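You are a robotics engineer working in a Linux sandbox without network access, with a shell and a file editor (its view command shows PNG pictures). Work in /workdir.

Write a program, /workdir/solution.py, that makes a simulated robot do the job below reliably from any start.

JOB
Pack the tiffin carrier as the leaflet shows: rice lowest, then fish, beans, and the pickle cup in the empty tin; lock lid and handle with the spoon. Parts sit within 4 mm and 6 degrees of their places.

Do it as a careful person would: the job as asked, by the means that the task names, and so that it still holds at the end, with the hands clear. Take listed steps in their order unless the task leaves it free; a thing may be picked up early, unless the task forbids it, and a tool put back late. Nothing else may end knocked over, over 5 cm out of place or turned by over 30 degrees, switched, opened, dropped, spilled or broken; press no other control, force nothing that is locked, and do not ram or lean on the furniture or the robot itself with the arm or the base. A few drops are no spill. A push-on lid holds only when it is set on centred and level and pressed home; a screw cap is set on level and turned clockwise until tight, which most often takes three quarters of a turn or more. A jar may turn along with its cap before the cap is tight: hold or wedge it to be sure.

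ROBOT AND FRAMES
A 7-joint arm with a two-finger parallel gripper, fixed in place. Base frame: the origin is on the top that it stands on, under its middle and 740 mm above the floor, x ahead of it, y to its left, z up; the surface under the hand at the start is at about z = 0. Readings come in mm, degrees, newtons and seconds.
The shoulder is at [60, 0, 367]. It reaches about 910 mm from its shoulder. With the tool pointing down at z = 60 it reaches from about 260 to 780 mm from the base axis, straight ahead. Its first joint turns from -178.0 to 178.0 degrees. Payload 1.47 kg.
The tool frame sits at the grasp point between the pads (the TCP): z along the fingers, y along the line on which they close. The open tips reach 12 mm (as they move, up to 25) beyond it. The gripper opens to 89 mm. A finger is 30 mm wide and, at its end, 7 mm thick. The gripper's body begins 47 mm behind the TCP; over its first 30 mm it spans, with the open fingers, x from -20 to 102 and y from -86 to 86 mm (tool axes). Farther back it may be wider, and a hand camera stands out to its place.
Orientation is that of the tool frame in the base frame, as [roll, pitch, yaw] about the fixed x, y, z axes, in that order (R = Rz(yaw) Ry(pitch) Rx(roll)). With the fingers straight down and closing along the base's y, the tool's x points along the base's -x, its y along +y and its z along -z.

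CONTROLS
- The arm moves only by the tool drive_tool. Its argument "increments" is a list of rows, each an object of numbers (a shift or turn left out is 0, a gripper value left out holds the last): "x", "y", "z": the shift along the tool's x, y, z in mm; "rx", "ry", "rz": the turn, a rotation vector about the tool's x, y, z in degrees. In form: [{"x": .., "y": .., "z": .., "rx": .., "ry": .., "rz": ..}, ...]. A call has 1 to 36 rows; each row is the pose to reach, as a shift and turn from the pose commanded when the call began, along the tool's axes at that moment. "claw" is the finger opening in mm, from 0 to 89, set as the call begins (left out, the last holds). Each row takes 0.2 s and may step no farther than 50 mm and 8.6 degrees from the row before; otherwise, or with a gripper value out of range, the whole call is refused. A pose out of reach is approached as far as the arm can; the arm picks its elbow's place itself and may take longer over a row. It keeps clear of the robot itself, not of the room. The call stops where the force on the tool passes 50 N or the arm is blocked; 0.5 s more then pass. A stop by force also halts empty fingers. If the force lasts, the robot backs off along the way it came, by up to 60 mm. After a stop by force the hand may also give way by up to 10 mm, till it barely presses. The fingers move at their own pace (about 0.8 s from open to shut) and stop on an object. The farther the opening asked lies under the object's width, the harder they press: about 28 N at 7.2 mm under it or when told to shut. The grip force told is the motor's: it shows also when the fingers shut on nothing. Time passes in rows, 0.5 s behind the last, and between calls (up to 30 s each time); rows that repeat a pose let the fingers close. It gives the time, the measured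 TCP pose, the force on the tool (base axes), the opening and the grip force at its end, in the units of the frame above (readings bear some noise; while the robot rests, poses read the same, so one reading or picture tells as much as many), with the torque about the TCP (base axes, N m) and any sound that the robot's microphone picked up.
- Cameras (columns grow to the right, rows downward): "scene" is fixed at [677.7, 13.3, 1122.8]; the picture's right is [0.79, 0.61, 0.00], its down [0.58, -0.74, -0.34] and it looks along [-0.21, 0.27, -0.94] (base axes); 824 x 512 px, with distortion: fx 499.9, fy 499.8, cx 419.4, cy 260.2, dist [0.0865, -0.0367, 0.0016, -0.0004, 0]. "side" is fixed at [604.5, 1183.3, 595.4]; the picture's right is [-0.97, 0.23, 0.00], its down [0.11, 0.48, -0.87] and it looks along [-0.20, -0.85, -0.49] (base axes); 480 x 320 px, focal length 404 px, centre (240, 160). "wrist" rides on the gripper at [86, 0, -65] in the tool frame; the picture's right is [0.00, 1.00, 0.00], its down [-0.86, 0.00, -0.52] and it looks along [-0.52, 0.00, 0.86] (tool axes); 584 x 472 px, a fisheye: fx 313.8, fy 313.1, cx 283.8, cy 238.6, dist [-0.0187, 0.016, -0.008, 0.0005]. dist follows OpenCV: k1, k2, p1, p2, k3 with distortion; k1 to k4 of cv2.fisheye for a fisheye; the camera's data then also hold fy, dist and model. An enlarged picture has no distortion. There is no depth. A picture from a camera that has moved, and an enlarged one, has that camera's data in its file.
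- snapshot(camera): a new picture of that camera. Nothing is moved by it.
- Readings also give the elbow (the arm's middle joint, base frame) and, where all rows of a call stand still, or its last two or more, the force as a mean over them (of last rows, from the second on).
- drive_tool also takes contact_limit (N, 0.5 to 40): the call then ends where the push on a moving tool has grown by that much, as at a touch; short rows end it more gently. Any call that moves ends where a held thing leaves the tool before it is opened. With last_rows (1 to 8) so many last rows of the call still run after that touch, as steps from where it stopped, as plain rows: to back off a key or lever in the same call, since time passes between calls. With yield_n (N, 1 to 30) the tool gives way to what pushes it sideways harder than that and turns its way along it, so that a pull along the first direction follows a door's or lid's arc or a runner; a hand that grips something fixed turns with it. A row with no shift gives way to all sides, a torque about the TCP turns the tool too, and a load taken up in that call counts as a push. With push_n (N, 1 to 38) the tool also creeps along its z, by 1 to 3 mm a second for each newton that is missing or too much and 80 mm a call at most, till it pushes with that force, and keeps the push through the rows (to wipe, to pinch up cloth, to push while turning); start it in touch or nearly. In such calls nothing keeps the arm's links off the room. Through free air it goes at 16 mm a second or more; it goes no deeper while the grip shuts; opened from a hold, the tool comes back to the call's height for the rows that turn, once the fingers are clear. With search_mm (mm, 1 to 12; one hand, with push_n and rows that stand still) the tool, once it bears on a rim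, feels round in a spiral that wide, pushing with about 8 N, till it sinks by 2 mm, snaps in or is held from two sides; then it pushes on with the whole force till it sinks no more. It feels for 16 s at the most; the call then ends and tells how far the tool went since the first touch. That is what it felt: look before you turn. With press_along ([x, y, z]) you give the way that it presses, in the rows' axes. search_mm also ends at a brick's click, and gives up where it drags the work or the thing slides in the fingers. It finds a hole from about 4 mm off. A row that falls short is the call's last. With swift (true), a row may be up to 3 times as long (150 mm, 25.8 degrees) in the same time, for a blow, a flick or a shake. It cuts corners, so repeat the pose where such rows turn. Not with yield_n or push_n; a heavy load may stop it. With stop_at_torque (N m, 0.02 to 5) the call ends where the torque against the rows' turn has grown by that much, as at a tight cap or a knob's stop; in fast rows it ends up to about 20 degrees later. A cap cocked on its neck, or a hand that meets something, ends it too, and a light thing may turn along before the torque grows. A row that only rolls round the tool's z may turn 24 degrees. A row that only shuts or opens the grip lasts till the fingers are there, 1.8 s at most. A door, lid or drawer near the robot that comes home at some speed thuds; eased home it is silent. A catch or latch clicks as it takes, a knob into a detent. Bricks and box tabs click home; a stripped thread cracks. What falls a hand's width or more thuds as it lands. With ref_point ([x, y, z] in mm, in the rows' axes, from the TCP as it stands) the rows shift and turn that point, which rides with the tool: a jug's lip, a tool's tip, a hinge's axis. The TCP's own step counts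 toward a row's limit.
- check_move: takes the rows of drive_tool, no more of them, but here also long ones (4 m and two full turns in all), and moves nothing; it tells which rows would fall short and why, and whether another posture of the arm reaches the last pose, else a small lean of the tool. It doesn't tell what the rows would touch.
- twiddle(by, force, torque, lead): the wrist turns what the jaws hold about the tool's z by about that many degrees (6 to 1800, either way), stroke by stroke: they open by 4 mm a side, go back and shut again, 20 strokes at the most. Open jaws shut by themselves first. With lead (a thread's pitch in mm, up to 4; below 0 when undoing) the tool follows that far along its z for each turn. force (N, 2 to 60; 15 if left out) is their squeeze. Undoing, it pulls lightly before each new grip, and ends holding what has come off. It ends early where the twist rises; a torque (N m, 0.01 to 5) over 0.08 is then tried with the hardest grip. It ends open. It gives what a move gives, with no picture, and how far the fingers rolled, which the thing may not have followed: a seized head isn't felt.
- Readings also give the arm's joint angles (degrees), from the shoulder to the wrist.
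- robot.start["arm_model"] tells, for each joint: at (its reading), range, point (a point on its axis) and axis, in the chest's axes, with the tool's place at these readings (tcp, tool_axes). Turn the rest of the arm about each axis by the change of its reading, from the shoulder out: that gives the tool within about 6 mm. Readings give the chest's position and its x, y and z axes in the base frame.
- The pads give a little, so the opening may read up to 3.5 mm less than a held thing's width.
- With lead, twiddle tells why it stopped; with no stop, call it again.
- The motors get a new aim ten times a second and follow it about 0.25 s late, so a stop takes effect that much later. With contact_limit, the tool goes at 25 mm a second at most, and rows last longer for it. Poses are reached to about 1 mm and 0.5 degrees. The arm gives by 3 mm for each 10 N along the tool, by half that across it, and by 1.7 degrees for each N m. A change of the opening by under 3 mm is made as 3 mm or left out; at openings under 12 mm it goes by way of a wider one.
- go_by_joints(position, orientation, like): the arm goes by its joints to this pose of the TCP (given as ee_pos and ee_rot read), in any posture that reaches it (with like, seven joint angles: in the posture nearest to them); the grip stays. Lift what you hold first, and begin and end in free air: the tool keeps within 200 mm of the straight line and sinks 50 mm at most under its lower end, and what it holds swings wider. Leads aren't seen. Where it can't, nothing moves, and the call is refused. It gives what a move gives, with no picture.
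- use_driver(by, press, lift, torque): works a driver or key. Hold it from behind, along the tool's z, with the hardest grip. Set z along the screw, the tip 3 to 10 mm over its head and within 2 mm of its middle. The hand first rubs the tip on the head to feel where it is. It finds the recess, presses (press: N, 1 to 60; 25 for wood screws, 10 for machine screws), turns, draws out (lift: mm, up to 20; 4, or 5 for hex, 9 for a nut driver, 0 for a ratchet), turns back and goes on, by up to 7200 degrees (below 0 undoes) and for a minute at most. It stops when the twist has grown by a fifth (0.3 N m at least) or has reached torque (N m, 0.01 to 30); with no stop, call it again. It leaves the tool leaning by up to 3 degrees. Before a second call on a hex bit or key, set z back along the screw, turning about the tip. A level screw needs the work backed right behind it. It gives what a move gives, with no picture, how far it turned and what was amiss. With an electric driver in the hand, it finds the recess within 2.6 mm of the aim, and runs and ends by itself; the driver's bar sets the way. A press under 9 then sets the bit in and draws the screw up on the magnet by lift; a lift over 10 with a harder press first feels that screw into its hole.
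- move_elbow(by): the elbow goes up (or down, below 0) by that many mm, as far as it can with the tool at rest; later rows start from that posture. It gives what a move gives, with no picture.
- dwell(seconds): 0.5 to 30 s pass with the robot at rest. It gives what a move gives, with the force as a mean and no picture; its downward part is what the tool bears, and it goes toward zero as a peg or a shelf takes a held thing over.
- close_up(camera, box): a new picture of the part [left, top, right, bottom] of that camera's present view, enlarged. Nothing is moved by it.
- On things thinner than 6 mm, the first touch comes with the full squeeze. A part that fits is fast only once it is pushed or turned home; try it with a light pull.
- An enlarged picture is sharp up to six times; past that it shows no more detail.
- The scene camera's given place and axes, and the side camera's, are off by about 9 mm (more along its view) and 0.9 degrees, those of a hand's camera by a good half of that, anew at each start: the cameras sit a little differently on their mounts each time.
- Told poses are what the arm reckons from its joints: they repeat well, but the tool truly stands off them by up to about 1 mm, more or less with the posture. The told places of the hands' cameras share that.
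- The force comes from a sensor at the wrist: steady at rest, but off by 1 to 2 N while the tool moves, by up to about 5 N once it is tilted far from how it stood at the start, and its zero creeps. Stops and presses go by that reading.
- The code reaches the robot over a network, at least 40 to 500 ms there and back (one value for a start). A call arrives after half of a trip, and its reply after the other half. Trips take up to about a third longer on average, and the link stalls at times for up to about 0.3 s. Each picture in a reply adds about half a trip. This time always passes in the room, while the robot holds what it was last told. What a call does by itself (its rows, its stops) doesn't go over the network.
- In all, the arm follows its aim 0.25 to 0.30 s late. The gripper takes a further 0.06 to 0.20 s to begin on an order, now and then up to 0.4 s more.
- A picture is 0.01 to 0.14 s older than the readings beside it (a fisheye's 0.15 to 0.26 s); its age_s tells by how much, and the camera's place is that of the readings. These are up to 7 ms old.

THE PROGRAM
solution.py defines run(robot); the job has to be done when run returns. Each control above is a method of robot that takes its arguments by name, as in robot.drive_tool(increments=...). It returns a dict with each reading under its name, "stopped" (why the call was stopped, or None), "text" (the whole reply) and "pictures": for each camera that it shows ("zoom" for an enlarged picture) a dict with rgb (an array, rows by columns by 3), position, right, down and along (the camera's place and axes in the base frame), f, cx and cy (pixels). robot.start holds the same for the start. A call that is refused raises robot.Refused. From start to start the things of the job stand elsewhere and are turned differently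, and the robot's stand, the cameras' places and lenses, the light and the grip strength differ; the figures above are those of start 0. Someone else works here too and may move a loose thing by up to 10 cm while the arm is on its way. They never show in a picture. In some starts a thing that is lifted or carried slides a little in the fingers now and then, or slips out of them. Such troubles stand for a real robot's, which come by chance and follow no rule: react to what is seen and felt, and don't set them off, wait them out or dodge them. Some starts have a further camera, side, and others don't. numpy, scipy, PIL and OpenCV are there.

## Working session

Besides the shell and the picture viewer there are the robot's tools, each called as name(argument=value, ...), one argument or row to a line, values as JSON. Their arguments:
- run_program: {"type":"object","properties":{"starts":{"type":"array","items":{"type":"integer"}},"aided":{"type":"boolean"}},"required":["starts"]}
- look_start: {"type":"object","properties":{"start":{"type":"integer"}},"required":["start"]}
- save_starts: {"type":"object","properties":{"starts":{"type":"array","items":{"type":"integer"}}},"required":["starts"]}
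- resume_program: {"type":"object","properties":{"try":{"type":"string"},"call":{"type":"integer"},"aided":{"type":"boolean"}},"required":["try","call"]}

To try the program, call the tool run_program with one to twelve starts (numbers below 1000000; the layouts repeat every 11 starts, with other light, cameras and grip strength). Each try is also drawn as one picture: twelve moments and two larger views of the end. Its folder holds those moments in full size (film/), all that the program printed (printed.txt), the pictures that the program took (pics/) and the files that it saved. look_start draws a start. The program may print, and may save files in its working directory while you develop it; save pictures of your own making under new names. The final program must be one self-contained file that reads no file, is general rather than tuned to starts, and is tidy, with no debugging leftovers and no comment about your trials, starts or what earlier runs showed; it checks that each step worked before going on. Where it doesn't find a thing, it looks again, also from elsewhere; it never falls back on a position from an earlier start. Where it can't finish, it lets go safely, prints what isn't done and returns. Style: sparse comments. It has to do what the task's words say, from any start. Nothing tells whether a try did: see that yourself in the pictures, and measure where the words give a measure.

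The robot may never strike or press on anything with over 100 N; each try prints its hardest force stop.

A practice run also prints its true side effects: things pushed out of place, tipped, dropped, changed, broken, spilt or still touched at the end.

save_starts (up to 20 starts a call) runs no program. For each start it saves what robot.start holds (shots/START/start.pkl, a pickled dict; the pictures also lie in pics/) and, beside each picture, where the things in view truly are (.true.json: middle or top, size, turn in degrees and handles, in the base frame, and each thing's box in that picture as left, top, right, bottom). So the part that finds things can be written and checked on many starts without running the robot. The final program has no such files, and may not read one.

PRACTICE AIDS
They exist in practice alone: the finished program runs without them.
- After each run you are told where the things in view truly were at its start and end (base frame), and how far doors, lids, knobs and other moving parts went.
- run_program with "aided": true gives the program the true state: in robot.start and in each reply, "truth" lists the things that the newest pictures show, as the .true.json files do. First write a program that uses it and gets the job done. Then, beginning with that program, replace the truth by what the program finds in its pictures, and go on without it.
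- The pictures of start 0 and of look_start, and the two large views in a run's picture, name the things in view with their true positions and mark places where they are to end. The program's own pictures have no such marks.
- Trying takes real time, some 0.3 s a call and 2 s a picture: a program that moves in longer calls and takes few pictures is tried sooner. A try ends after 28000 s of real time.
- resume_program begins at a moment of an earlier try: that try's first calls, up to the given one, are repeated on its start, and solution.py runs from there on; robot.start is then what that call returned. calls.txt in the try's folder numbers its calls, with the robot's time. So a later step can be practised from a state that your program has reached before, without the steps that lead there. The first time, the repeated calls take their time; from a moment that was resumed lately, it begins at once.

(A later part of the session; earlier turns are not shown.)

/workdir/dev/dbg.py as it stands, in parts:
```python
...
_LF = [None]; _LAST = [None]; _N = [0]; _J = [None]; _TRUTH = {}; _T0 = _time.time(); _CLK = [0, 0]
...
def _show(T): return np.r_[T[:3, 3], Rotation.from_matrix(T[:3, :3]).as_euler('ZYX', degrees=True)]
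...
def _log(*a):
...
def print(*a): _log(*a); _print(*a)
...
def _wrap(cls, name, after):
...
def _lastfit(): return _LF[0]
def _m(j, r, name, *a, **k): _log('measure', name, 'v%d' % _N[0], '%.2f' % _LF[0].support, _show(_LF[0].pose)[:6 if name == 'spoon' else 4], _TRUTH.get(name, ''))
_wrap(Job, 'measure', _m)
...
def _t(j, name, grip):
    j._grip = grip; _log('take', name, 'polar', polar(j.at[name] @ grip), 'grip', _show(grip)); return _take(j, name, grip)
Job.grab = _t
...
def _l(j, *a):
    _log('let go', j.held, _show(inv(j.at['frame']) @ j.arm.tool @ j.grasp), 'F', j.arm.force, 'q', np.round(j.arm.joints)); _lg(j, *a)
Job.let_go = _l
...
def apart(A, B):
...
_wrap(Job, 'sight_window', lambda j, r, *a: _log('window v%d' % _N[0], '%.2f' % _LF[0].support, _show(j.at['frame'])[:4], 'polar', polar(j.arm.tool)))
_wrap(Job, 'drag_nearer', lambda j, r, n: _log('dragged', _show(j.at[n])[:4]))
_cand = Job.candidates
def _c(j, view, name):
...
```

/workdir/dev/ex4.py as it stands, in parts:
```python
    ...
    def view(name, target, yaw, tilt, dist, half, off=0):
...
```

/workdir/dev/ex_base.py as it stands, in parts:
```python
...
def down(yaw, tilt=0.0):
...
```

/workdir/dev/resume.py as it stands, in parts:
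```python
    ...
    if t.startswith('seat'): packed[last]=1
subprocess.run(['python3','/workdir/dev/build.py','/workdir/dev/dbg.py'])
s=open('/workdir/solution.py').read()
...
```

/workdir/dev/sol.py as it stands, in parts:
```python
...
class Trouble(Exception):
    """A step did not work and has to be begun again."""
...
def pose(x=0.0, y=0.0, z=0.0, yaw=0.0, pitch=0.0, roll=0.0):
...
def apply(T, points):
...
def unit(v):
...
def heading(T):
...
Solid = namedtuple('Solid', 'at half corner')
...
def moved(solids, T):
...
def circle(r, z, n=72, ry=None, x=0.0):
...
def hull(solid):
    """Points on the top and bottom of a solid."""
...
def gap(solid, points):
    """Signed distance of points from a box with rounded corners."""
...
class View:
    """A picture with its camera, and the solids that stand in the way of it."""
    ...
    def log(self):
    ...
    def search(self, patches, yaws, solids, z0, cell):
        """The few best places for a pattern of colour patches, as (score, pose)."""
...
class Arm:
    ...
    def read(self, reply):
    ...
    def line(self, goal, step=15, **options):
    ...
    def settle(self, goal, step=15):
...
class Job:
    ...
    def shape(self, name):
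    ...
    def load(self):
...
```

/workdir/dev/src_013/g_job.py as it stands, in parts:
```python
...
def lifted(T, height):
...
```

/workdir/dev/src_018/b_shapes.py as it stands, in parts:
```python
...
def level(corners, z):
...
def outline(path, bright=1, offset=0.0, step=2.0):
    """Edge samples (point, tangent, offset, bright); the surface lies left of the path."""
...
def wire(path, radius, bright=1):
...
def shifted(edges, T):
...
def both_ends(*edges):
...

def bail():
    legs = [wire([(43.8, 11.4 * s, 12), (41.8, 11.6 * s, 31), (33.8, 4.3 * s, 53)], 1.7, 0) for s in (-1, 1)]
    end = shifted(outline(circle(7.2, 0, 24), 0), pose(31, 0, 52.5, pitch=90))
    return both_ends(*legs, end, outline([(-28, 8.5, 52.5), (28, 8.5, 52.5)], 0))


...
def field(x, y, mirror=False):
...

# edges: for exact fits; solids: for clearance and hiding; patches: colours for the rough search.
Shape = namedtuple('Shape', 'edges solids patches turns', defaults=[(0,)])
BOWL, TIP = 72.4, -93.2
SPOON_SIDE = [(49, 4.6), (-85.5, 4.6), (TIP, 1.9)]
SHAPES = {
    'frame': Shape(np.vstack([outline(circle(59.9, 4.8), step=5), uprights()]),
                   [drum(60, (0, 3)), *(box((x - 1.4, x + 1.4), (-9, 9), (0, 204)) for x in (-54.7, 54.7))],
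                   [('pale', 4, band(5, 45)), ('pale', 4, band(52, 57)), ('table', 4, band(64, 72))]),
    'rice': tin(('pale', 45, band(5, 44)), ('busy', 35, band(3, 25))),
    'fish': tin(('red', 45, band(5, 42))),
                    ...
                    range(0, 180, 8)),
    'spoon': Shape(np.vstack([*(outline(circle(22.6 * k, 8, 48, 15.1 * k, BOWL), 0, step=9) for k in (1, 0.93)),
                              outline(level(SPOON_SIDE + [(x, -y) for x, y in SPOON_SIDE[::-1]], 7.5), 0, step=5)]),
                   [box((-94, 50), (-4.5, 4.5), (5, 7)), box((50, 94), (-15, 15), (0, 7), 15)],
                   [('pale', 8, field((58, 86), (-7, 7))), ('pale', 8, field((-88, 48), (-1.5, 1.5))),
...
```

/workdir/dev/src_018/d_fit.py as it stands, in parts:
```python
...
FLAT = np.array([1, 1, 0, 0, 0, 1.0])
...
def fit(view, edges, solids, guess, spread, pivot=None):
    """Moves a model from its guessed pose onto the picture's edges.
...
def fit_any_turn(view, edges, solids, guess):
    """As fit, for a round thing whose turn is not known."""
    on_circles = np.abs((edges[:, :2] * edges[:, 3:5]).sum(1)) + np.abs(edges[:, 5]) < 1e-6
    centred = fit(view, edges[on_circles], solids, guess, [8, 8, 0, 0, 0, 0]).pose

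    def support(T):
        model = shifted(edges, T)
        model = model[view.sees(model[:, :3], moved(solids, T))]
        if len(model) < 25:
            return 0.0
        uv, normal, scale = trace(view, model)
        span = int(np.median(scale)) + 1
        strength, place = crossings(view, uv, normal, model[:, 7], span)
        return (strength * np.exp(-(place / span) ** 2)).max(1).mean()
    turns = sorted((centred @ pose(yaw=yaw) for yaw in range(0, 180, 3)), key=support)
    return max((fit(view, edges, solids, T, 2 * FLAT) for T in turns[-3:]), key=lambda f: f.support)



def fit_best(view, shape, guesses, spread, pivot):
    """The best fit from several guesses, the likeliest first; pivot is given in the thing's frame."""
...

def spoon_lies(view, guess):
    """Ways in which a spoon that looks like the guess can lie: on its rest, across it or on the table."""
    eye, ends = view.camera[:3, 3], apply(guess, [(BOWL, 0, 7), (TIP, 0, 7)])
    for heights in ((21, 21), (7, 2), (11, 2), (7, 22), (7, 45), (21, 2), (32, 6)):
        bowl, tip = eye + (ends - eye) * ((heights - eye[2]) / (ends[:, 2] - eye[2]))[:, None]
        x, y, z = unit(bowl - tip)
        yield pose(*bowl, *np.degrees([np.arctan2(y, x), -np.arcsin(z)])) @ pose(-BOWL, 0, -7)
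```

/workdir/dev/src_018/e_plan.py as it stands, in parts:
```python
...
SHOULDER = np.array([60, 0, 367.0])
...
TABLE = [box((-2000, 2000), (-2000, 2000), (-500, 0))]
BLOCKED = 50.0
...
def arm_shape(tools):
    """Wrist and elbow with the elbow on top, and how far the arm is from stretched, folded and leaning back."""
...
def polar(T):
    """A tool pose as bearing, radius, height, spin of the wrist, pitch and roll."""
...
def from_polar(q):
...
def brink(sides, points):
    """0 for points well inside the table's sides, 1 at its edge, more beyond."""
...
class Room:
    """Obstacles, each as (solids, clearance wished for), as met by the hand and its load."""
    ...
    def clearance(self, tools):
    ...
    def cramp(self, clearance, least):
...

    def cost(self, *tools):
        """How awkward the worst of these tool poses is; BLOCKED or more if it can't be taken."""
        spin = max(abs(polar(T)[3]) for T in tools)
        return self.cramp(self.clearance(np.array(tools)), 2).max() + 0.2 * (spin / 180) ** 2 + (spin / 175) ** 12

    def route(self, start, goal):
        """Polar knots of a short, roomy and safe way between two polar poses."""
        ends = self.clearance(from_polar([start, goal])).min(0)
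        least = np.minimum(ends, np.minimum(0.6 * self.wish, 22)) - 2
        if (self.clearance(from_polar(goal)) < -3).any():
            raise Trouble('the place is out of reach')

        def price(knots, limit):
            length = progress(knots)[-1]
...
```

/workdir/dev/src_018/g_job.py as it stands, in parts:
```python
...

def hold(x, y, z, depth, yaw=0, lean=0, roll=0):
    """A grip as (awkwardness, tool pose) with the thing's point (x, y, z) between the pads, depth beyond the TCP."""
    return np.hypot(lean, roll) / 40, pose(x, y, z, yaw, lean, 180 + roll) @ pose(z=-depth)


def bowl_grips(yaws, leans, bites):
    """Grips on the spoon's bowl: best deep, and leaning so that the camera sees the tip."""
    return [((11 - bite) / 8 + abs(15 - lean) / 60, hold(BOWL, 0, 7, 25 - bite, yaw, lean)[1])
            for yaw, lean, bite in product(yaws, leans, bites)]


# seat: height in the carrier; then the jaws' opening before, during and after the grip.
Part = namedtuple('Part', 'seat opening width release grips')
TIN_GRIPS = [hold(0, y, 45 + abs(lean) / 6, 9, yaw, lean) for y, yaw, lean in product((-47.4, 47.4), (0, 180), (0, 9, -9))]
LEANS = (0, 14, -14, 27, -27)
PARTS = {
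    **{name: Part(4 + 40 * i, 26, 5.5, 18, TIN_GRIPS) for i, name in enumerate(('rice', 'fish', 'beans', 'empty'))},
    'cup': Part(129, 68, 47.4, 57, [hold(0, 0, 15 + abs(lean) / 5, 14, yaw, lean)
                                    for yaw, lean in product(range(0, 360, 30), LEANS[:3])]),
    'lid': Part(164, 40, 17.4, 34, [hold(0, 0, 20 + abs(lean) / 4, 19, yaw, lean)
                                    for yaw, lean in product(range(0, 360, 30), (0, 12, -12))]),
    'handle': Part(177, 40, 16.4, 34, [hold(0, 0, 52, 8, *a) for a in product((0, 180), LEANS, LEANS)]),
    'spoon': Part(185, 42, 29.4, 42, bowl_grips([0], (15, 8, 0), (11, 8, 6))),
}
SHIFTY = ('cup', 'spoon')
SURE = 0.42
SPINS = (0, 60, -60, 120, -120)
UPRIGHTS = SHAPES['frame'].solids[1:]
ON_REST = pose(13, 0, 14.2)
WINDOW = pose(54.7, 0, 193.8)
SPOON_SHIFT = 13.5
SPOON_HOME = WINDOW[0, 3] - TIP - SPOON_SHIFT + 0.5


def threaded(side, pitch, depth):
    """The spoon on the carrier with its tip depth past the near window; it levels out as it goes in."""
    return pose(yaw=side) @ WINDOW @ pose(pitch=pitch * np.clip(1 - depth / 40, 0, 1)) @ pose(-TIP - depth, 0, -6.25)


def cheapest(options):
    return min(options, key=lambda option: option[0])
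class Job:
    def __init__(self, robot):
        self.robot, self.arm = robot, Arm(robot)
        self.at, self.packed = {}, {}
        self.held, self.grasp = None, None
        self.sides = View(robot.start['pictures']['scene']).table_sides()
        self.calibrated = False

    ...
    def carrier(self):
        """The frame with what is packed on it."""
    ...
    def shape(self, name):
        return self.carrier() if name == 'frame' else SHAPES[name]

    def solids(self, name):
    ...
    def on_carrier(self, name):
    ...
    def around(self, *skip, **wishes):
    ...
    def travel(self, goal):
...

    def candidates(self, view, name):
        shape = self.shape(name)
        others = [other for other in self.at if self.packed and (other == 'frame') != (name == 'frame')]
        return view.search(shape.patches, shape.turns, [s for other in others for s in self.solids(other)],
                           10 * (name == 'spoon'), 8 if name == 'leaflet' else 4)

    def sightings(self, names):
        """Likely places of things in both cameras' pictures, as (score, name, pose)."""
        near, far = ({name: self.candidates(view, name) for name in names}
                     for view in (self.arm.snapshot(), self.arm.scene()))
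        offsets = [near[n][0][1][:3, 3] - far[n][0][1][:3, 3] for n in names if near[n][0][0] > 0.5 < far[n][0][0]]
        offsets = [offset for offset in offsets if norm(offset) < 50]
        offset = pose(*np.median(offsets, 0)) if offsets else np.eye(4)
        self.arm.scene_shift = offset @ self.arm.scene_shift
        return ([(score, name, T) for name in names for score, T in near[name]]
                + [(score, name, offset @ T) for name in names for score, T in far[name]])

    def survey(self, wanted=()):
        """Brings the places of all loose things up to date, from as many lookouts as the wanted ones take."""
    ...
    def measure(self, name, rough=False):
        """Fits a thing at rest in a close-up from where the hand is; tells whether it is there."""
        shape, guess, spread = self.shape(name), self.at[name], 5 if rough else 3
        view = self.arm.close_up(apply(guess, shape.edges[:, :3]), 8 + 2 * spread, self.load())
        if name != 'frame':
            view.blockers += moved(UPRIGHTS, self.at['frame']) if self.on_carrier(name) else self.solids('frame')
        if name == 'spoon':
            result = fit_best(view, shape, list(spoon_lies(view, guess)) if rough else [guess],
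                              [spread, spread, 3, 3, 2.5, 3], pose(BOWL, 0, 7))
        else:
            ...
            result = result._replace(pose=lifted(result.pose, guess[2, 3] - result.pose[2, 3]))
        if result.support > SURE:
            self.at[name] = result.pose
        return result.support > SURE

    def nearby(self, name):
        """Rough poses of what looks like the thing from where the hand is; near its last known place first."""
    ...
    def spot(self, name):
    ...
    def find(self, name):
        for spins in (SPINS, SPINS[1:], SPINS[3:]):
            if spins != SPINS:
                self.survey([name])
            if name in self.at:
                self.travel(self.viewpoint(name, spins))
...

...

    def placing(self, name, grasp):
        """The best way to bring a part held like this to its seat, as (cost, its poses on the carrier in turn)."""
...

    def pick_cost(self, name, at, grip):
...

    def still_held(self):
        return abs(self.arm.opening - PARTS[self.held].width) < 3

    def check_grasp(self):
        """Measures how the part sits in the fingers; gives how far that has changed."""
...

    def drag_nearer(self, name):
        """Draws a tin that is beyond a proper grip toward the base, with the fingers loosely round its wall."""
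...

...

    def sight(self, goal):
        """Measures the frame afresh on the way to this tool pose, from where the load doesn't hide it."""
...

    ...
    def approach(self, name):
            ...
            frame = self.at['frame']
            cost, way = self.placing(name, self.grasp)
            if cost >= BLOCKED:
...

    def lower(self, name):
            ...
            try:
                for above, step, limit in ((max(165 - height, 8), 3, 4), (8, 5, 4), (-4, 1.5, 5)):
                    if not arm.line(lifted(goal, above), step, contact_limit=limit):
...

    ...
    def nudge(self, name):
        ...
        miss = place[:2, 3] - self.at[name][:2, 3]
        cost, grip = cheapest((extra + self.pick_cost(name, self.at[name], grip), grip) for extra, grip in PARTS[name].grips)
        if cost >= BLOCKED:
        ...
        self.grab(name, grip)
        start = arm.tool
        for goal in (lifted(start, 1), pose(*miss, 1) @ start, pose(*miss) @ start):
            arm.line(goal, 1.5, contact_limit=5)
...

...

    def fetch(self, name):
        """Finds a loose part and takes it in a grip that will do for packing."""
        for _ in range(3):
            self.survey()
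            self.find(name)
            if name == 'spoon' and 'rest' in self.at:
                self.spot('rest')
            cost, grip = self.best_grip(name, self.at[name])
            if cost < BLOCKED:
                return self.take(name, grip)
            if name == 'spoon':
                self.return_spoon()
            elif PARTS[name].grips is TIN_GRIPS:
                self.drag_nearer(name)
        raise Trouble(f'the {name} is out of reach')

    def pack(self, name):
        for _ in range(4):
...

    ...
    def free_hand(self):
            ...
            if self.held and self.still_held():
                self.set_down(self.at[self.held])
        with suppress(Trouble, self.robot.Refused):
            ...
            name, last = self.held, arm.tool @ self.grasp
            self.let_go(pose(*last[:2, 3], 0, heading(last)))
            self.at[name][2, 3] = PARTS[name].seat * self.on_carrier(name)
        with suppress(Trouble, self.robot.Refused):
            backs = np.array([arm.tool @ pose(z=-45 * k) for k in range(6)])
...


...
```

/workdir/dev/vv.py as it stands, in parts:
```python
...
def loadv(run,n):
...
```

```bash
cd /workdir; python3 - <<'EOF'
import re
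def sub(f, a, b, n=1):
    s=open(f).read(); assert s.count(a)>=1, (f,a); assert n==0 or s.count(a)==n, (f,a,s.count(a)); open(f,'w').write(s.replace(a,b))
B='src/b_shapes.py'
sub(B,'''# edges: for exact fits; solids: for clearance and hiding; patches: colours for the rough search.
Shape = namedtuple('Shape', 'edges solids patches turns', defaults=[(0,)])
BOWL, TIP = 72.4, -93.2
SPOON_SIDE = [(49, 4.6), (-85.5, 4.6), (TIP, 1.9)]
''','''def stem(z):
    side = [(49, 4.6), (-85.5, 4.6), (TIP, 1.9)]
    return outline(level(side + [(x, -y) for x, y in side[::-1]], z), 0, step=5)


def bowl(scale, step):
    return outline(circle(22.6 * scale, 8, 48, 15.1 * scale, BOWL), 0, step=step)


# edges: for exact fits; solids: for clearance and hiding; patches and turns: for the rough search;
# lie: the thing's pose over the place that the search finds.
Shape = namedtuple('Shape', 'edges solids patches turns lie', defaults=[(0,), np.eye(4)])
BOWL, TIP = 72.4, -93.2
''')
sub(B,'''    'spoon': Shape(np.vstack([*(outline(circle(22.6 * k, 8, 48, 15.1 * k, BOWL), 0, step=9) for k in (1, 0.93)),
                              outline(level(SPOON_SIDE + [(x, -y) for x, y in SPOON_SIDE[::-1]], 7.5), 0, step=5)]),
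''','''    'spoon': Shape(np.vstack([bowl(1, 9), bowl(0.93, 9), stem(7.5)]),
''')
sub(B,'''def bail():
    legs = [wire([(43.8, 11.4 * s, 12), (41.8, 11.6 * s, 31), (33.8, 4.3 * s, 53)], 1.7, 0) for s in (-1, 1)]
    end = shifted(outline(circle(7.2, 0, 24), 0), pose(31, 0, 52.5, pitch=90))
    return both_ends(*legs, end, outline([(-28, 8.5, 52.5), (28, 8.5, 52.5)], 0))
''','''def bail(roll=0):
    """The handle's legs and bar; the bar's outline is that seen from above with the handle rolled so far."""
    legs = [wire([(43.8, 11.4 * s, 12), (41.8, 11.6 * s, 31), (33.8, 4.3 * s, 53)], 1.7, 0) for s in (-1, 1)]
    bar = both_ends(shifted(outline(circle(7.2, 0, 24), 0), pose(31, pitch=90)), outline([(-28, 8.5, 0), (28, 8.5, 0)], 0))
    return np.vstack([both_ends(*legs), shifted(bar, pose(z=52.5, roll=-roll))])
''')
s=open(B).read()
s+='''FALLEN = {
    'handle': Shape(np.vstack([shifted(outline(level([(-61, 0), (61, 0), (61, 11.6), (-61, 11.6), (-61, 0)], 13.1)),
                                       pose(roll=90)), bail(-105)]),
                    SHAPES['handle'].solids,
                    [('dark', 12, field((-28, 28), (22, 29))), ('pale', 33, field((-58, 58), (-19, -13))),
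                     ('table', 8, field((-30, 30), (2, 11))), ('table', 15, field((-58, 58), (-46, -38)))],
                    range(0, 360, 8), pose(0, -25, 21.8, roll=-105)),
    'spoon': SHAPES['spoon']._replace(edges=np.vstack([bowl(1, 9), stem(5)]), lie=pose(z=7.7, roll=180)),
}
'''
open(B,'w').write(s)

D='src/d_fit.py'
sub(D,'''    return max((fit(view, edges, solids, T, 2 * FLAT) for T in turns[-3:]), key=lambda f: f.support)


''','''    return max((fit(view, edges, solids, T, 2 * FLAT) for T in turns[-3:]), key=lambda f: f.support)

''')
s=open(D).read()
s=s[:s.index('def spoon_lies')]+'''def fit_spoon(view, guess):
    """Fits a spoon on its rest, across it or on the table. Only the bowl's rim tells the right side from the wrong."""
    eye, ends = view.camera[:3, 3], apply(guess, [(BOWL, 0, 7), (TIP, 0, 7)])

    def lying(shape, heights):
        guesses = []
        for pair in [*heights, (21, 21), (7, 22), (7, 45), (21, 2), (32, 6)]:
            bowl, tip = eye + (ends - eye) * ((pair - eye[2]) / (ends[:, 2] - eye[2]))[:, None]
            x, y, z = unit(bowl - tip)
            turn = pose(*bowl, *np.degrees([np.arctan2(y, x), -np.arcsin(z)]))
            guesses.append(turn @ pose(*-shape.lie[:3, 3]) @ shape.lie @ pose(-BOWL, 0, -7))
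        return fit_best(view, shape, guesses, [5, 5, 3, 3, 2.5, 3], pose(BOWL, 0, 7))
    right, wrong = lying(SHAPES['spoon'], [(7, 2), (11, 2)]), lying(FALLEN['spoon'], [(1, 1), (5, 1)])
    return wrong if wrong.support > right.support + 0.1 else right
'''
open(D,'w').write(s)
EOF
python3 dev/build.py; cat > dev/t_sp5.py <<'EOF'
from vv import *
import re,os
for f in sorted(glob.glob('/workdir/runs/01[68]*/log.txt')):
    run=f.split('/')[-2]
    for l in open(f):
        m=re.search(r'measure spoon v(\d+) ([\d.]+) .*\((.*)\)',l)
        if not m: continue
        v=loadv(run+'/..//'+run if 0 else run[:-1]+'['+run[-1]+']',int(m[1])) if 0 else None
        d=pickle.load(open(f'/workdir/runs/{run}/v{int(m[1]):03d}.pkl','rb'))
        p=dict(d['pic']); p['rgb']=cv2.imdecode(p['rgb'],1)
        v=View(p,blockers=[Solid(*s) for s in d['blockers']]); v.camera=d['camera']
        if len(d['fits'])<4 or (run=='018_start17' and int(m[1])>130): continue
        import sol
        res=[]; old=sol.fit_best
        def fb(*a):
            r=old(*a); res.append(r); return r
        sol.fit_best=fb; sol.fit_spoon(v,d['fits'][0]['guess']); sol.fit_best=old
        print(run,m[1],m[3],*['%.2f %s'%(r.support,np.round(apply(r.pose,[(BOWL,0,7),(TIP,0,7)])[:,2],1)) for r in res])
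EOF
cd dev; python3 t_sp5.py
```

```text
016_start0 109 [519.0, 228.0], 15.0, 80.0, 0 0.85 [20.9 21.3] 0.90 [21.2 20.6]
016_start1 106 [557.0, -99.0], 15.0, 53.0, 0 0.85 [20.6 20.1] 0.91 [21.1 19.4]
016_start1 117 [1251.0, -543.0], -745.0, 115.0, 2 0.43 [6.6 4.8] 0.65 [4.5 3.2]
016_start1 118 [1251.0, -543.0], -745.0, 115.0, 2 0.46 [5.4 2.5] 0.65 [3.4 1.2]
016_start1 127 [1251.0, -543.0], -745.0, 115.0, 2 0.22 [12.4  6.2] 0.49 [21.9 21.2]
016_start1 128 [1251.0, -543.0], -745.0, 115.0, 2 0.20 [9.2 2. ] 0.11 [ -1.6 -10.8]
016_start1 142 [1251.0, -543.0], -745.0, 115.0, 2 0.25 [7.4 2.9] 0.50 [22.7 26. ]
016_start1 143 [1251.0, -543.0], -745.0, 115.0, 2 0.14 [12.8  4.2] 0.11 [ 5.7 -2.4]
016_start1 157 [1251.0, -543.0], -745.0, 115.0, 2 0.25 [11.7  1.7] 0.47 [31.4  3.2]
016_start1 158 [1251.0, -543.0], -745.0, 115.0, 2 0.25 [5.6 9.5] 0.28 [ 0.4 -0.8]
016_start1 163 [1251.0, -543.0], -745.0, 115.0, 2 0.23 [7.9 3.3] 0.51 [22.7 25.7]
016_start1 164 [1251.0, -543.0], -745.0, 115.0, 2 0.15 [13.9 12.1] 0.10 [18.7  6.2]
016_start1 178 [1251.0, -543.0], -745.0, 115.0, 2 0.28 [6.6 5. ] 0.39 [0.2 2.6]
016_start1 179 [1251.0, -543.0], -745.0, 115.0, 2 0.14 [12.   1.4] 0.26 [0.6 3.4]
016_start1 193 [1251.0, -543.0], -745.0, 115.0, 2 0.29 [11.8  6.5] 0.40 [1.1 3.1]
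016_start1 194 [1251.0, -543.0], -745.0, 115.0, 2 0.23 [11.2  5. ] 0.38 [2.2 3.6]
016_start1 199 [1251.0, -543.0], -745.0, 115.0, 2 0.31 [ 7.6 10.5] 0.41 [1.3 7.1]
016_start1 200 [1251.0, -543.0], -745.0, 115.0, 2 0.14 [12.   1.6] 0.25 [0.5 2.8]
016_start1 214 [1251.0, -543.0], -745.0, 115.0, 2 0.29 [10.2  3.7] 0.39 [1.  4.2]
016_start1 215 [1251.0, -543.0], -745.0, 115.0, 2 0.14 [7.7 0.1] 0.27 [0.6 4.4]
016_start1 229 [1251.0, -543.0], -745.0, 115.0, 2 0.26 [10.9  2.1] 0.45 [1.4 1.4]
016_start1 230 [1251.0, -543.0], -745.0, 115.0, 2 0.21 [8.4 5.7] 0.38 [1.8 3.3]
016_start1 235 [1251.0, -543.0], -745.0, 115.0, 2 0.29 [6.6 4.2] 0.40 [0.1 2.5]
016_start1 236 [1251.0, -543.0], -745.0, 115.0, 2 0.14 [11.8  0.2] 0.26 [4.4 2.3]
016_start1 250 [1251.0, -543.0], -745.0, 115.0, 2 0.29 [11.1  8.5] 0.39 [0.1 3. ]
016_start1 251 [1251.0, -543.0], -745.0, 115.0, 2 0.11 [14.9 -3. ] 0.37 [1.3 1.9]
016_start1 265 [1251.0, -543.0], -745.0, 115.0, 2 0.28 [11.7  4.1] 0.40 [1.2 3.7]
016_start1 266 [1251.0, -543.0], -745.0, 115.0, 2 0.22 [7.1 4.6] 0.37 [2.2 3.7]
016_start1 271 [1251.0, -543.0], -745.0, 115.0, 2 0.30 [5.9 3.2] 0.40 [0.4 2.9]
016_start1 272 [1251.0, -543.0], -745.0, 115.0, 2 0.15 [11.7  0.1] 0.27 [0.4 3.3]
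016_start1 286 [1251.0, -543.0], -745.0, 115.0, 2 0.29 [9.8 4.1] 0.42 [1.2 3.2]
016_start1 287 [1251.0, -543.0], -745.0, 115.0, 2 0.27 [3.3 7.7] 0.39 [-0.3  4.9]
016_start1 304 [1251.0, -543.0], -745.0, 115.0, 2 0.27 [6.3 4.7] 0.42 [2.5 9.4]
016_start1 305 [1251.0, -543.0], -745.0, 115.0, 2 0.11 [7.2 2.4] 0.24 [0.6 1.7]
016_start1 319 [1251.0, -543.0], -745.0, 115.0, 2 0.27 [6.  0.2] 0.41 [2.2 9.9]
016_start1 320 [1251.0, -543.0], -745.0, 115.0, 2 0.26 [7.8 5.9] 0.38 [0.  5.5]
016_start15 112 [287.0, -376.0], 15.0, -54.0, 0 0.79 [21.1 20.5] 0.88 [21.4 19.7]
016_start2 104 [558.0, -8.0], 15.0, 38.0, 0 0.83 [20.2 18.8] 0.85 [1.9 5.2]
016_start3 100 [617.0, 8.0], 15.0, 43.0, 0 0.85 [20.6 20.7] 0.81 [1.6 5.3]
016_start5 113 [485.0, 264.0], 15.0, 83.0, 0 0.81 [21.3 21.2] 0.92 [21.4 20.5]
016_start9 109 [522.0, -75.0], 15.0, 42.0, 0 0.83 [20.5 20.4] 0.92 [20.9 19.5]
018_start11 98 [519.0, 228.0], 15.0, 80.0, 0 0.89 [20.8 21.1] 0.87 [21.3 22.5]
018_start14 107 [617.0, 8.0], 15.0, 43.0, 0 0.85 [20.1 18. ] 0.82 [1.6 4.9]
018_start17 99 [553.0, -68.0], 15.0, 55.0, 0 0.85 [20.5 20. ] 0.89 [21.  19.3]
018_start17 110 [650.0, 51.0], 0.0, 160.0, 180 0.55 [ 4.  -7.3] 0.76 [ 0.  -2.5]
018_start17 119 [650.0, 51.0], 0.0, 160.0, 180 0.53 [5.3 0.1] 0.89 [ 0.4 -2.5]
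018_start17 128 [650.0, 51.0], 0.0, 160.0, 180 0.55 [ 3.6 -7.8] 0.76 [ 0.  -2.5]
018_start18 107 [356.0, 237.0], 15.0, 77.0, 0 0.80 [20.9 20.9] 0.90 [21.6 24. ]
018_start19 107 [522.0, -415.0], 15.0, -12.0, 0 0.86 [20.7 20.7] 0.91 [21.2 20.2]
018_start20 110 [522.0, -75.0], 15.0, 42.0, 0 0.85 [21.  20.9] 0.92 [21.4 20.2]
018_start21 128 [529.0, 232.0], 15.0, 94.0, 0 0.82 [20.4 19.9] 0.89 [21.6 22.4]
018_start26 118 [287.0, -376.0], 15.0, -54.0, 0 0.86 [21.2 21.3] 0.91 [21.4 20.5]
```

```bash
cd /workdir; cat > dev/ed.py <<'EOF'
def sub(f, a, b, n=1):
    f='/workdir/src/'+f if '/' not in f else f
    s=open(f).read(); assert s.count(a)>=1, (f,a); assert n==0 or s.count(a)==n, (f,a,s.count(a)); open(f,'w').write(s.replace(a,b))
def between(f, a, b, new):
    f='/workdir/src/'+f if '/' not in f else f
    s=open(f).read(); assert s.count(a)==1,(a,s.count(a)); i=s.index(a); j=s.index(b,i+1) if b else len(s); open(f,'w').write(s[:i]+new+s[j:])
EOF
python3 - <<'EOF'
import sys; sys.path.insert(0,'dev')
from ed import *
sub('d_fit.py','right.support + 0.1 else','right.support + 0.16 else')
between('e_plan.py','    def cost(self, *tools):','    def route(','''    def cost(self, *tools):
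        """How awkward the worst of these tool poses is, BLOCKED or more if it can't be taken; each may be an array."""
        flat = np.reshape(tools, (-1, 4, 4))
        x, z, out = flat[:, :3, 0], flat[:, :3, 2], (flat[:, :3, 3] - SHOULDER) * [1, 1, 0]
        wrist, elbow, _ = arm_shape(flat)
        slanted = z[:, 2] > -0.82
        lead = np.where(slanted[:, None], wrist - elbow, out)
        spin = np.degrees(np.abs(np.arctan2((flat[:, :3, 1] * lead).sum(1), (x * lead).sum(1))))
        costs = (self.cramp(self.clearance(flat), 2) + 0.2 * (spin / 180) ** 2 + (spin / 175) ** 12
                 + BLOCKED * (slanted & (spin > 135)))
        return costs.reshape(np.shape(tools)[:-2]).max(0)

''')
G='g_job.py'
between(G,'def hold(','SHIFTY = ','''def hold(x, y, z, depth, yaw=0, lean=0, roll=0):
    """The tool pose that has the thing's point (x, y, z) between the pads, depth beyond the TCP."""
    return pose(x, y, z, yaw, lean, 180 + roll) @ pose(z=-depth)


# opening, width, release: the jaws before, during and after the grip; creep: how far they feel on for the table;
# righting: for a fallen thing, the tool poses in the thing's frame by which it is put down upright.
Grip = namedtuple('Grip', 'awkward tool opening width release creep righting', defaults=[0, ()])


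def wall_grips(bearings, leans):
    return [Grip(abs(lean) / 40, pose(yaw=side + bearing) @ hold(0, 47.4, 45 + abs(lean) / 6, 9, yaw, lean), 26, 5.5, 18)
            for side, bearing, yaw, lean in product((0, 180), bearings, (0, 180), leans)]


def cup_grips(leans):
    return [Grip(abs(lean) / 40, hold(0, 0, 15 + abs(lean) / 5, 14, yaw, lean), 68, 47.4, 57)
            for yaw, lean in product(range(0, 360, 30), leans)]


def knob_grips(leans):
    return [Grip(abs(lean) / 40, hold(0, 0, 20 + abs(lean) / 4, 19, yaw, lean), 40, 17.4, 34)
            for yaw, lean in product(range(0, 360, 30), leans)]


def bar_grips(leans):
    return [Grip(np.hypot(lean, roll) / 40, hold(0, 0, 52, 8, yaw, lean, roll), 40, 16.4, 34)
            for yaw, lean, roll in product((0, 180), leans, (0, 14, -14, 27, -27))]


def bowl_grips():
    """Best deep, and leaning so that the camera sees the tip."""
    return [Grip((11 - bite) / 8 + abs(15 - lean) / 60, hold(BOWL, 0, 7, 25 - bite, 0, lean), 42, 29.4, 42)
            for lean, bite in product((15, 8, 0), (11, 8, 6))]


def stem_grips():
    return [Grip(0.3 + abs(x - 10) / 60, side @ hold(x, 0, 6.25, depth, yaw), 24, 8.8, 20, 8)
            for (side, depth), x, yaw in product(((np.eye(4), 25), (pose(z=12.5, roll=180), 28.5)), (10, -25), (0, 180))]


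def spoon_turners():
    """Grips on an upturned bowl. The spoon is stood on its tip, and pivots in the fingers as it is laid down."""
    def tool(lean):
        return pose(BOWL, 0, 7, 0, lean, 180) @ pose(6, 0, -17)
    return [Grip(0, tool(180 - lean), 44, 29.4, 42, 0,
                 [pose(TIP, 0, 5, pitch=-rise) @ pose(-TIP, 0, -5) @ tool(pitch + rise)
                  for rise, pitch in zip((62, 45, 28, 10), np.linspace(118 - lean, 38, 4))]) for lean in (40, 50)]


def fallen_handle_grips():
    """By the base, to move the handle as it lies, and by the bar, to stand it up."""
    base = [Grip(0.5 + abs(lean) / 40, pose(roll=90) @ hold(x, 5.8, z, 25, yaw, lean * (-1) ** (yaw > 0)), 30, 11.4, 24)
            for (x, z, lean), yaw in product(((0, 0, 0), (57, 0, 30), (-57, 0, -30), (55, 0, 50), (-55, 0, -50)), (0, 180))]
    bar = [pose(z=52.5, roll=84) @ hold(0, 0, 0, 26, yaw) for yaw in (0, 180)]
    return base + [Grip(0, tool, 26, 16.4, 28, 7, [pose(z=2.5, roll=-11) @ tool @ pose(z=5)]) for tool in bar]


# seat: height in the carrier; grips: those that do for packing; spare: those that only do for moving it.
Part = namedtuple('Part', 'seat grips spare')
PARTS = {
    **{name: Part(4 + 40 * i, wall_grips([0], (0, 9, -9)), wall_grips((0, 22, -22, 42, -42), (18, -18, 32, -32)))
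       for i, name in enumerate(('rice', 'fish', 'beans', 'empty'))},
    'cup': Part(129, cup_grips((0, 14, -14)), cup_grips((30, -30, -45))),
    'lid': Part(164, knob_grips((0, 12, -12)), knob_grips((28, -28, -42))),
    'handle': Part(177, bar_grips((0, 14, -14, 27, -27)), bar_grips((45, -45)) + fallen_handle_grips()),
    'spoon': Part(185, bowl_grips(), stem_grips() + spoon_turners()),
}
''')
sub(G,"ON_REST = pose(13, 0, 14.2)\n","")
sub(G,"        self.held, self.grasp = None, None\n","        self.held, self.grip, self.grasp = None, None, None\n        self.lost = set()\n")
sub(G,'''        return self.carrier() if name == 'frame' else SHAPES[name]
''','''        return self.carrier() if name == 'frame' else FALLEN[name] if self.fallen(name) else SHAPES[name]

    def fallen(self, name):
        return name in FALLEN and name in self.at and self.at[name][2, 2] < 0.5
''')
between(G,'    def candidates(','    def sightings','''    def candidates(self, view, name):
        shapes = [self.carrier() if name == 'frame' else SHAPES[name]]
        if name in self.lost and name in FALLEN and name != 'spoon':
            shapes.append(FALLEN[name])
        others = [other for other in self.at if self.packed and (other == 'frame') != (name == 'frame')]
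        solids = [s for other in others for s in self.solids(other)]
        found = [(score, T @ shape.lie) for shape in shapes for score, T in
                 view.search(shape.patches, shape.turns, solids, 10 * (name == 'spoon'), 8 if name == 'leaflet' else 4)]
        return sorted(found, key=lambda item: -item[0])

''')
between(G,'''        if name == 'spoon':
            result = fit_best(''','        else:\n            if rough','''        if name == 'spoon' and rough:
            result = fit_spoon(view, guess)
        elif name == 'spoon':
            result = fit_best(view, shape, [guess], [3, 3, 3, 3, 2.5, 3], pose(BOWL, 0, 7))
        elif self.fallen(name):
            result = fit_best(view, shape, [guess], [spread, spread, 1.5, 2, 1.5, spread], inv(shape.lie))
''')
sub(G,'''        if result.support > SURE:
            self.at[name] = result.pose
        return result.support > SURE

    def nearby''','''        there = result.support > (0.68 if name == 'spoon' and rough else SURE)
        if there:
            self.at[name] = result.pose
        return there

    def nearby''')
sub(G,"            if spins != SPINS:\n                self.survey([name])","            if spins != SPINS:\n                self.lost.add(name)\n                self.survey([name])")
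between(G,'    def placing(','    def still_held','''    def placing(self, name, grasp, release):
        """The best way to bring a part held like this to its seat, as (cost, its poses on the carrier in turn)."""
        frame = self.at['frame']
        if name == 'spoon':
            room = Room(self.around(name, frame=10), release)
            ways = [(-pitch / 40 + brink(self.sides, (frame @ threaded(side, 0, -22))[:3, 3]),
                     [threaded(side, pitch, depth) for depth in (-22, 0, 20, 40, SPOON_HOME)])
                    for side, pitch in product((0, 180), (0, -8, -15, -22))]
        else:
            room = Room(self.around(name, 'frame') + [(moved(UPRIGHTS, frame), 15)], release)
            ways = [(0, [pose(z=z, yaw=yaw) for z in (222, 180, PARTS[name].seat)])
                    for yaw in range(0, 360, 30 if name == 'cup' else 180)]
        return cheapest((extra + room.cost(*(frame @ T @ inv(grasp) for T in way)), way) for extra, way in ways)

    def reach_cost(self, name, tool, grip, inside=False):
        """How awkward it is to bring the open hand to a tool pose, or to each of many."""
        if inside:
            obstacles = self.around(name, 'frame') + [(moved(UPRIGHTS, self.at['frame']), 15)]
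        else:
            obstacles = self.around(name, rest=5 if name == 'spoon' else 15) + [(TABLE, 4)]
        return grip.awkward + Room(obstacles, grip.opening).cost(tool, tool @ pose(z=-45), lifted(tool, 20))

    def ranked(self, name, grips):
        """The grips by which the part can be taken where it lies, as (cost, grip), best first."""
        options = [(self.reach_cost(name, self.at[name] @ grip.tool, grip, self.on_carrier(name)), grip) for grip in grips]
        return sorted((option for option in options if option[0] < BLOCKED), key=lambda option: option[0])

    def packing_cost(self, name, grip):
        return self.placing(name, inv(grip.tool), grip.release)[0]

    def grab(self, name, grip):
        """Puts the open fingers at their place on the thing, after a last look, and shuts them."""
        arm = self.arm
        arm.grip(grip.opening)
        self.travel(self.at[name] @ grip.tool @ pose(z=-45))
        if not self.measure(name):
            raise Trouble(f'the {name} has moved')
        goal = self.at[name] @ grip.tool
        arm.settle(goal @ pose(z=-45))
        if not arm.line(goal, 4, contact_limit=4) and apart(arm.tool, goal)[0] > grip.creep / 2:
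            raise Trouble(f'the fingers met something at the {name}')
        if grip.creep:
            arm.line(goal @ pose(z=grip.creep), 0.6, contact_limit=2.5)
        self.grip, self.grasp = grip, inv(arm.tool) @ self.at[name] if grip.creep else inv(grip.tool)
        arm.grip(0)
        if not self.still_held():
            arm.grip(grip.opening)
            raise Trouble(f'the fingers missed the {name}')
        self.held = name

    def take(self, name, grip):
        self.grab(name, grip)
        self.arm.line(lifted(self.arm.tool, 222 - self.at[name][2, 3] if self.on_carrier(name) else 20), 6)

''')
sub(G,"abs(self.arm.opening - PARTS[self.held].width) < 3","abs(self.arm.opening - self.grip.width) < 3")
between(G,'    def drag_nearer','    def sight(','''    def open_spots(self, name):
        """Flat poses at a few places on the table that have room around them and are not far from the part."""
        points = from_polar([(b, r, 10, 0, 0, 0) for b, r in product(range(-100, 101, 5), range(260, 640, 30))])[:, :3, 3]
        size = max(norm(hull(s)[:, :2], axis=1).max() for s in SHAPES[name].solids)
        free = np.min([gap(s, points + [0, 0, z]) for solids, _ in self.around(name) for s in solids for z in (0, 70)], 0)
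        price = (4 * brink(self.sides, points) + norm(points - self.at[name][:3, 3], axis=1) / 250
                 - np.minimum(free - size, 120) / 40 + BLOCKED * (free < size + 15))
        spots = []
        while len(spots) < 8 and price.min() < BLOCKED / 2:
            spots.append(points[price.argmin()])
            price[norm(points - spots[-1], axis=1) < 90] = BLOCKED
        if not spots:
            raise Trouble(f'there is no room for the {name}')
        return np.array([pose(x, y, 0, yaw) for (x, y, _), yaw in product(spots, range(0, 360, 20))])

    def prospect(self, name, places, fallen):
        """How hard it will be to go on with the part from each of these places."""
        part = PARTS[name]
        grips = [grip for grip in part.spare if grip.righting] if fallen else part.grips
        costs = [self.reach_cost(name, places @ grip.tool, grip) + (20 if fallen else self.packing_cost(name, grip))
                 for grip in grips]
        return np.minimum(np.min(costs, 0), 30 if fallen else 10)

    def rescue(self, name):
        """Moves a part that can't be packed from where it lies to a better place, and rights it if it can."""
        part, fallen, spots = PARTS[name], self.fallen(name), self.open_spots(name)
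        homes = []
        if name == 'spoon' and 'rest' in self.at and self.spot('rest'):
            homes = [self.at['rest'] @ pose(yaw=yaw) @ pose(13, 0, 20 if fallen else 14.2) for yaw in (0, 180)]
        alike = np.array([*spots, *homes]) @ self.shape(name).lie
        prospects = self.prospect(name, alike, fallen), self.prospect(name, spots, False) if fallen else None
        options = [(np.inf, None, None, None)]
        for cost, grip in self.ranked(name, part.grips + part.spare)[:12]:
            for places, way, prospect in zip((alike, spots), ([grip.tool], grip.righting), prospects):
                if way:
                    costs = np.max([self.reach_cost(name, places @ tool, grip) for tool in way], 0)
                    costs += cost + prospect + norm(places[:, :2, 3] - self.at[name][:2, 3], axis=1) / 500
                    options.append((costs.min(), grip, places[costs.argmin()], way))
        cost, grip, place, way = cheapest(options)
        if cost >= BLOCKED:
            raise Trouble(f'the {name} is out of reach')
        self.take(name, grip)
        self.set_down(place, way)

    # ---- placing

    def let_go(self, place):
        self.arm.grip(self.grip.release)
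        self.at[self.held], self.held = place, None

    def set_down(self, place, way):
        """Puts the held part down; way has the tool's poses in the part's frame, from the first touch on."""
        arm = self.arm
        self.travel(lifted(place @ way[0], 20))
        arm.line(lifted(place @ way[0], -1 - self.grip.creep), 2, contact_limit=3)
        for tool in way[1:]:
            arm.line(place @ tool, 4, contact_limit=6)
        self.let_go(place)
        arm.line(arm.tool @ pose(z=-45), 8)

''')
sub(G,"self.placing(name, self.grasp)","self.placing(name, self.grasp, self.grip.release)")
sub(G,"((max(165 - height, 8), 3, 4), (8, 5, 4), (-4, 1.5, 5))","((max(165 - height, 6), 3, 4), (6, 5, 4), (5, 1, 4), (-4, 1.5, 5))")
between(G,"        cost, grip = cheapest((extra + self.pick_cost(name, self.at[name], grip), grip) for extra, grip in PARTS[name].grips)","        start = arm.tool\n",'''        options = self.ranked(name, [grip._replace(opening=grip.release) for grip in PARTS[name].grips])
        if not options:
            raise Trouble(f'the {name} is out of reach')
        self.grab(name, options[0][1])
''')
between(G,"    def fetch(","    def pack(",'''    def fetch(self, name):
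        """Finds a loose part and takes it in a grip that will do for packing."""
        for _ in range(6):
            self.survey()
            self.find(name)
            if name == 'spoon' and 'rest' in self.at:
                self.spot('rest')
            options = [(cost + self.packing_cost(name, grip), grip) for cost, grip in self.ranked(name, PARTS[name].grips)[:12]]
            if options and cheapest(options)[0] < BLOCKED:
                self.take(name, cheapest(options)[1])
                return self.check_grasp()
            self.rescue(name)
        raise Trouble(f'the {name} is out of reach')

''')
sub(G,"self.set_down(self.at[self.held])","self.set_down(self.at[self.held], [inv(self.grasp)])")
sub(G,"        if name == 'spoon' and 'rest' in self.at and self.spot('rest'):","        if name == 'spoon' and 'rest' in self.at:")
sub(G,"            self.let_go(pose(*last[:2, 3], 0, heading(last)))\n","            self.let_go(pose(*last[:2, 3], 0, heading(last)))\n            self.lost.add(name)\n")

DB='/workdir/dev/dbg.py'
sub(DB,"j._grip = grip; _log('take', name, 'polar', polar(j.at[name] @ grip), 'grip', _show(grip))","j._grip = grip.tool; _log('take', name, 'polar', polar(j.at[name] @ grip.tool), 'grip', _show(grip.tool))")
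sub(DB,"_wrap(Job, 'drag_nearer', lambda j, r, n: _log('dragged', _show(j.at[n])[:4]))\n",'''_sd = Job.set_down
def _d(j, place, way):
    _log('set down', j.held, _show(place), 'polar', polar(place @ way[0]), 'w', j.arm.opening); return _sd(j, place, way)
Job.set_down = _d
''')
sub(DB,"[:6 if name == 'spoon' else 4]","[:6 if name == 'spoon' or j.fallen(name) else 4]")
sub(DB,"'F', j.arm.force, 'q', np.round(j.arm.joints)); _lg","'F', j.arm.force, 'w', j.arm.opening, 'q', np.round(j.arm.joints)); _lg")
sub(DB,"def _m(j, r, name, *a, **k): _log('measure', name, 'v%d' % _N[0], '%.2f' % _LF[0].support, _show(_LF[0].pose)","_fs = fit_spoon\ndef fit_spoon(*a):\n    _LF[0] = _fs(*a); return _LF[0]\ndef _m(j, r, name, *a, **k): _log('measure', name, 'v%d' % _N[0], '%.2f' % _LF[0].support, _show(_LF[0].pose)")
EOF
python3 dev/build.py; cat dev/t_plan.py dev/lay.py | head -60; cat dev/resume.py | tail -22
```

```text
from tv import *
class Rb:
    def __init__(s,k): s.start=pickle.load(open(f'/workdir/shots/{k}/start.pkl','rb'))
for k in range(11):
    L=layout(k); j=Job(Rb(k)); t=time.time()
    j.at={n:pose(*v[:2],14.2*(n=='spoon'),v[2]) for n,v in L.items()}; o=[]
    for n in PARTS:
        c,g=j.best_grip(n,j.at[n]); pc,way=j.placing(n,inv(g)); q=polar(j.at[n]@g); q2=polar(j.at['frame']@way[0]@g)
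        o.append('%s %.1f+%.1f s%d>%d l%d%s'%(n[:3],c-pc,pc,q[3],q2[3],q[4],'/%d'%q[5] if abs(q[5])>1 else '')+(' r%d p%d'%(q2[1],polar(way[0])[4]) if n=='spoon' else ''))
        j.packed[n]=way[-1]; del j.at[n]
    print(k,' | '.join(o),'%.1fs'%(time.time()-t))
import pickle,json,numpy as np,glob
def truth(s):
    out={}
    for f in glob.glob(f'/workdir/shots/{s}/pics/*.true.json'):
        t=json.load(open(f)); t=t if isinstance(t,list) else t.get('things',t)
        for x in t: out[x['name']]=x
    return out
SH={'carrier frame':'frame','rice tin':'rice','chilli fish tin':'fish','bean tin':'beans','empty tin':'empty','pickle cup':'cup','carrier lid':'lid','carrying handle':'handle','locking spoon':'spoon','leaflet':'leaflet','spoon rest':'rest'}
def layout(k):
    out={}
    for s in range(k%11,51,11):
        for n,x in truth(s).items():
            if n in SH: out[SH[n]]=np.array(x['centre'][:2]+[x['yaw']],float)
    return out
if __name__=='__main__':
    w=lambda a:(a+180)%360-180
    for k in range(11):
        L=layout(k); o=[]
        for n in 'frame rice fish beans empty cup lid handle spoon leaflet'.split():
            if n not in L: o.append(n+' ?'); continue
            x,y,a=L[n]; az=np.degrees(np.arctan2(y,x-60)); o.append('%s %d/%d/%d'%(n[:3],np.hypot(x-60,y),az,w(a-az)))
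        print(k,' | '.join(o))
    P=[pickle.load(open(f'shots/{s}/start.pkl','rb')) for s in range(51)]
    p=np.array([d['ee_pos'] for d in P]); print(p.min(0),p.max(0)); print(np.hypot(p[:,0]-60,p[:,1]).min(),np.hypot(p[:,0]-60,p[:,1]).max())
    q=np.array([d['joint angles'] for d in P]); print(q.min(0),q.max(0)); print({tuple(np.round(np.abs(d['ee_rot']))) for d in P})
    print(sum('side' in d['pictures'] for d in P))
    c=np.array([d['pictures']['scene']['position'] for d in P]); print(c.min(0),c.max(0))
    c=np.array([d['pictures']['scene']['along'] for d in P]); print(c.min(0),c.max(0))
    print(np.array([[d['pictures']['wrist'][k] for k in('f','cx','cy')] for d in P]).std(0), {d['pictures']['wrist']['rgb'].shape for d in P},{d['pictures']['scene']['rgb'].shape for d in P},{d['pictures']['scene'].get('model') for d in P},{d['pictures']['wrist'].get('model') for d in P})
    print(np.array([d['pictures']['wrist']['f'] for d in P]))
    from scipy.spatial.transform import Rotation as Rot
    c=np.array([Rot.from_euler('xyz',d['ee_rot'],degrees=True).as_matrix().T@(np.array(d['pictures']['wrist']['position'])-d['ee_pos']) for d in P]); print(c.min(0),c.max(0))
    c=np.array([Rot.from_euler('xyz',d['ee_rot'],degrees=True).as_matrix().T@(np.array(d['pictures']['wrist']['along'])) for d in P]); print(c.min(0),c.max(0))
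s+=f'''
def _prep(j):
    j.arm.correction = twist(np.array({cal}) / [1, 1, 1, 10, 10, 10])
    j.at = {{n: pose(*p, 14 * (n == 'spoon'), a + 1e-3) for n, (p, a) in {at}.items() if n not in {list(packed)}}}
    j.at['frame'] = pose({fr[0]}, {fr[1]}, 0, {fr[3]})
    j.calibrated = True
    j.packed = {{n: pose(z=PARTS[n].seat) for n in {list(packed)}}}
    _log('calib', np.array({cal})); _log('survey', {at})
Job.prepare = _prep
_pack = Job.pack
Job.pack = lambda j, n: None if n in j.packed else _pack(j, n)
_run2 = run
def run(robot):
    st = robot.drive_tool(increments=[{{}}]); st = dict(st); st['pictures'] = dict(robot.snapshot(camera='wrist')['pictures'])
    class R:
        start = st; Refused = robot.Refused
        def __getattr__(s, k): return getattr(robot, k)
    _CLK[1] = {call} + 2
    _run2(R())
'''
if len(sys.argv)>3: s+=open(sys.argv[3]).read()
open('/workdir/solution.py','w').write(s)
```

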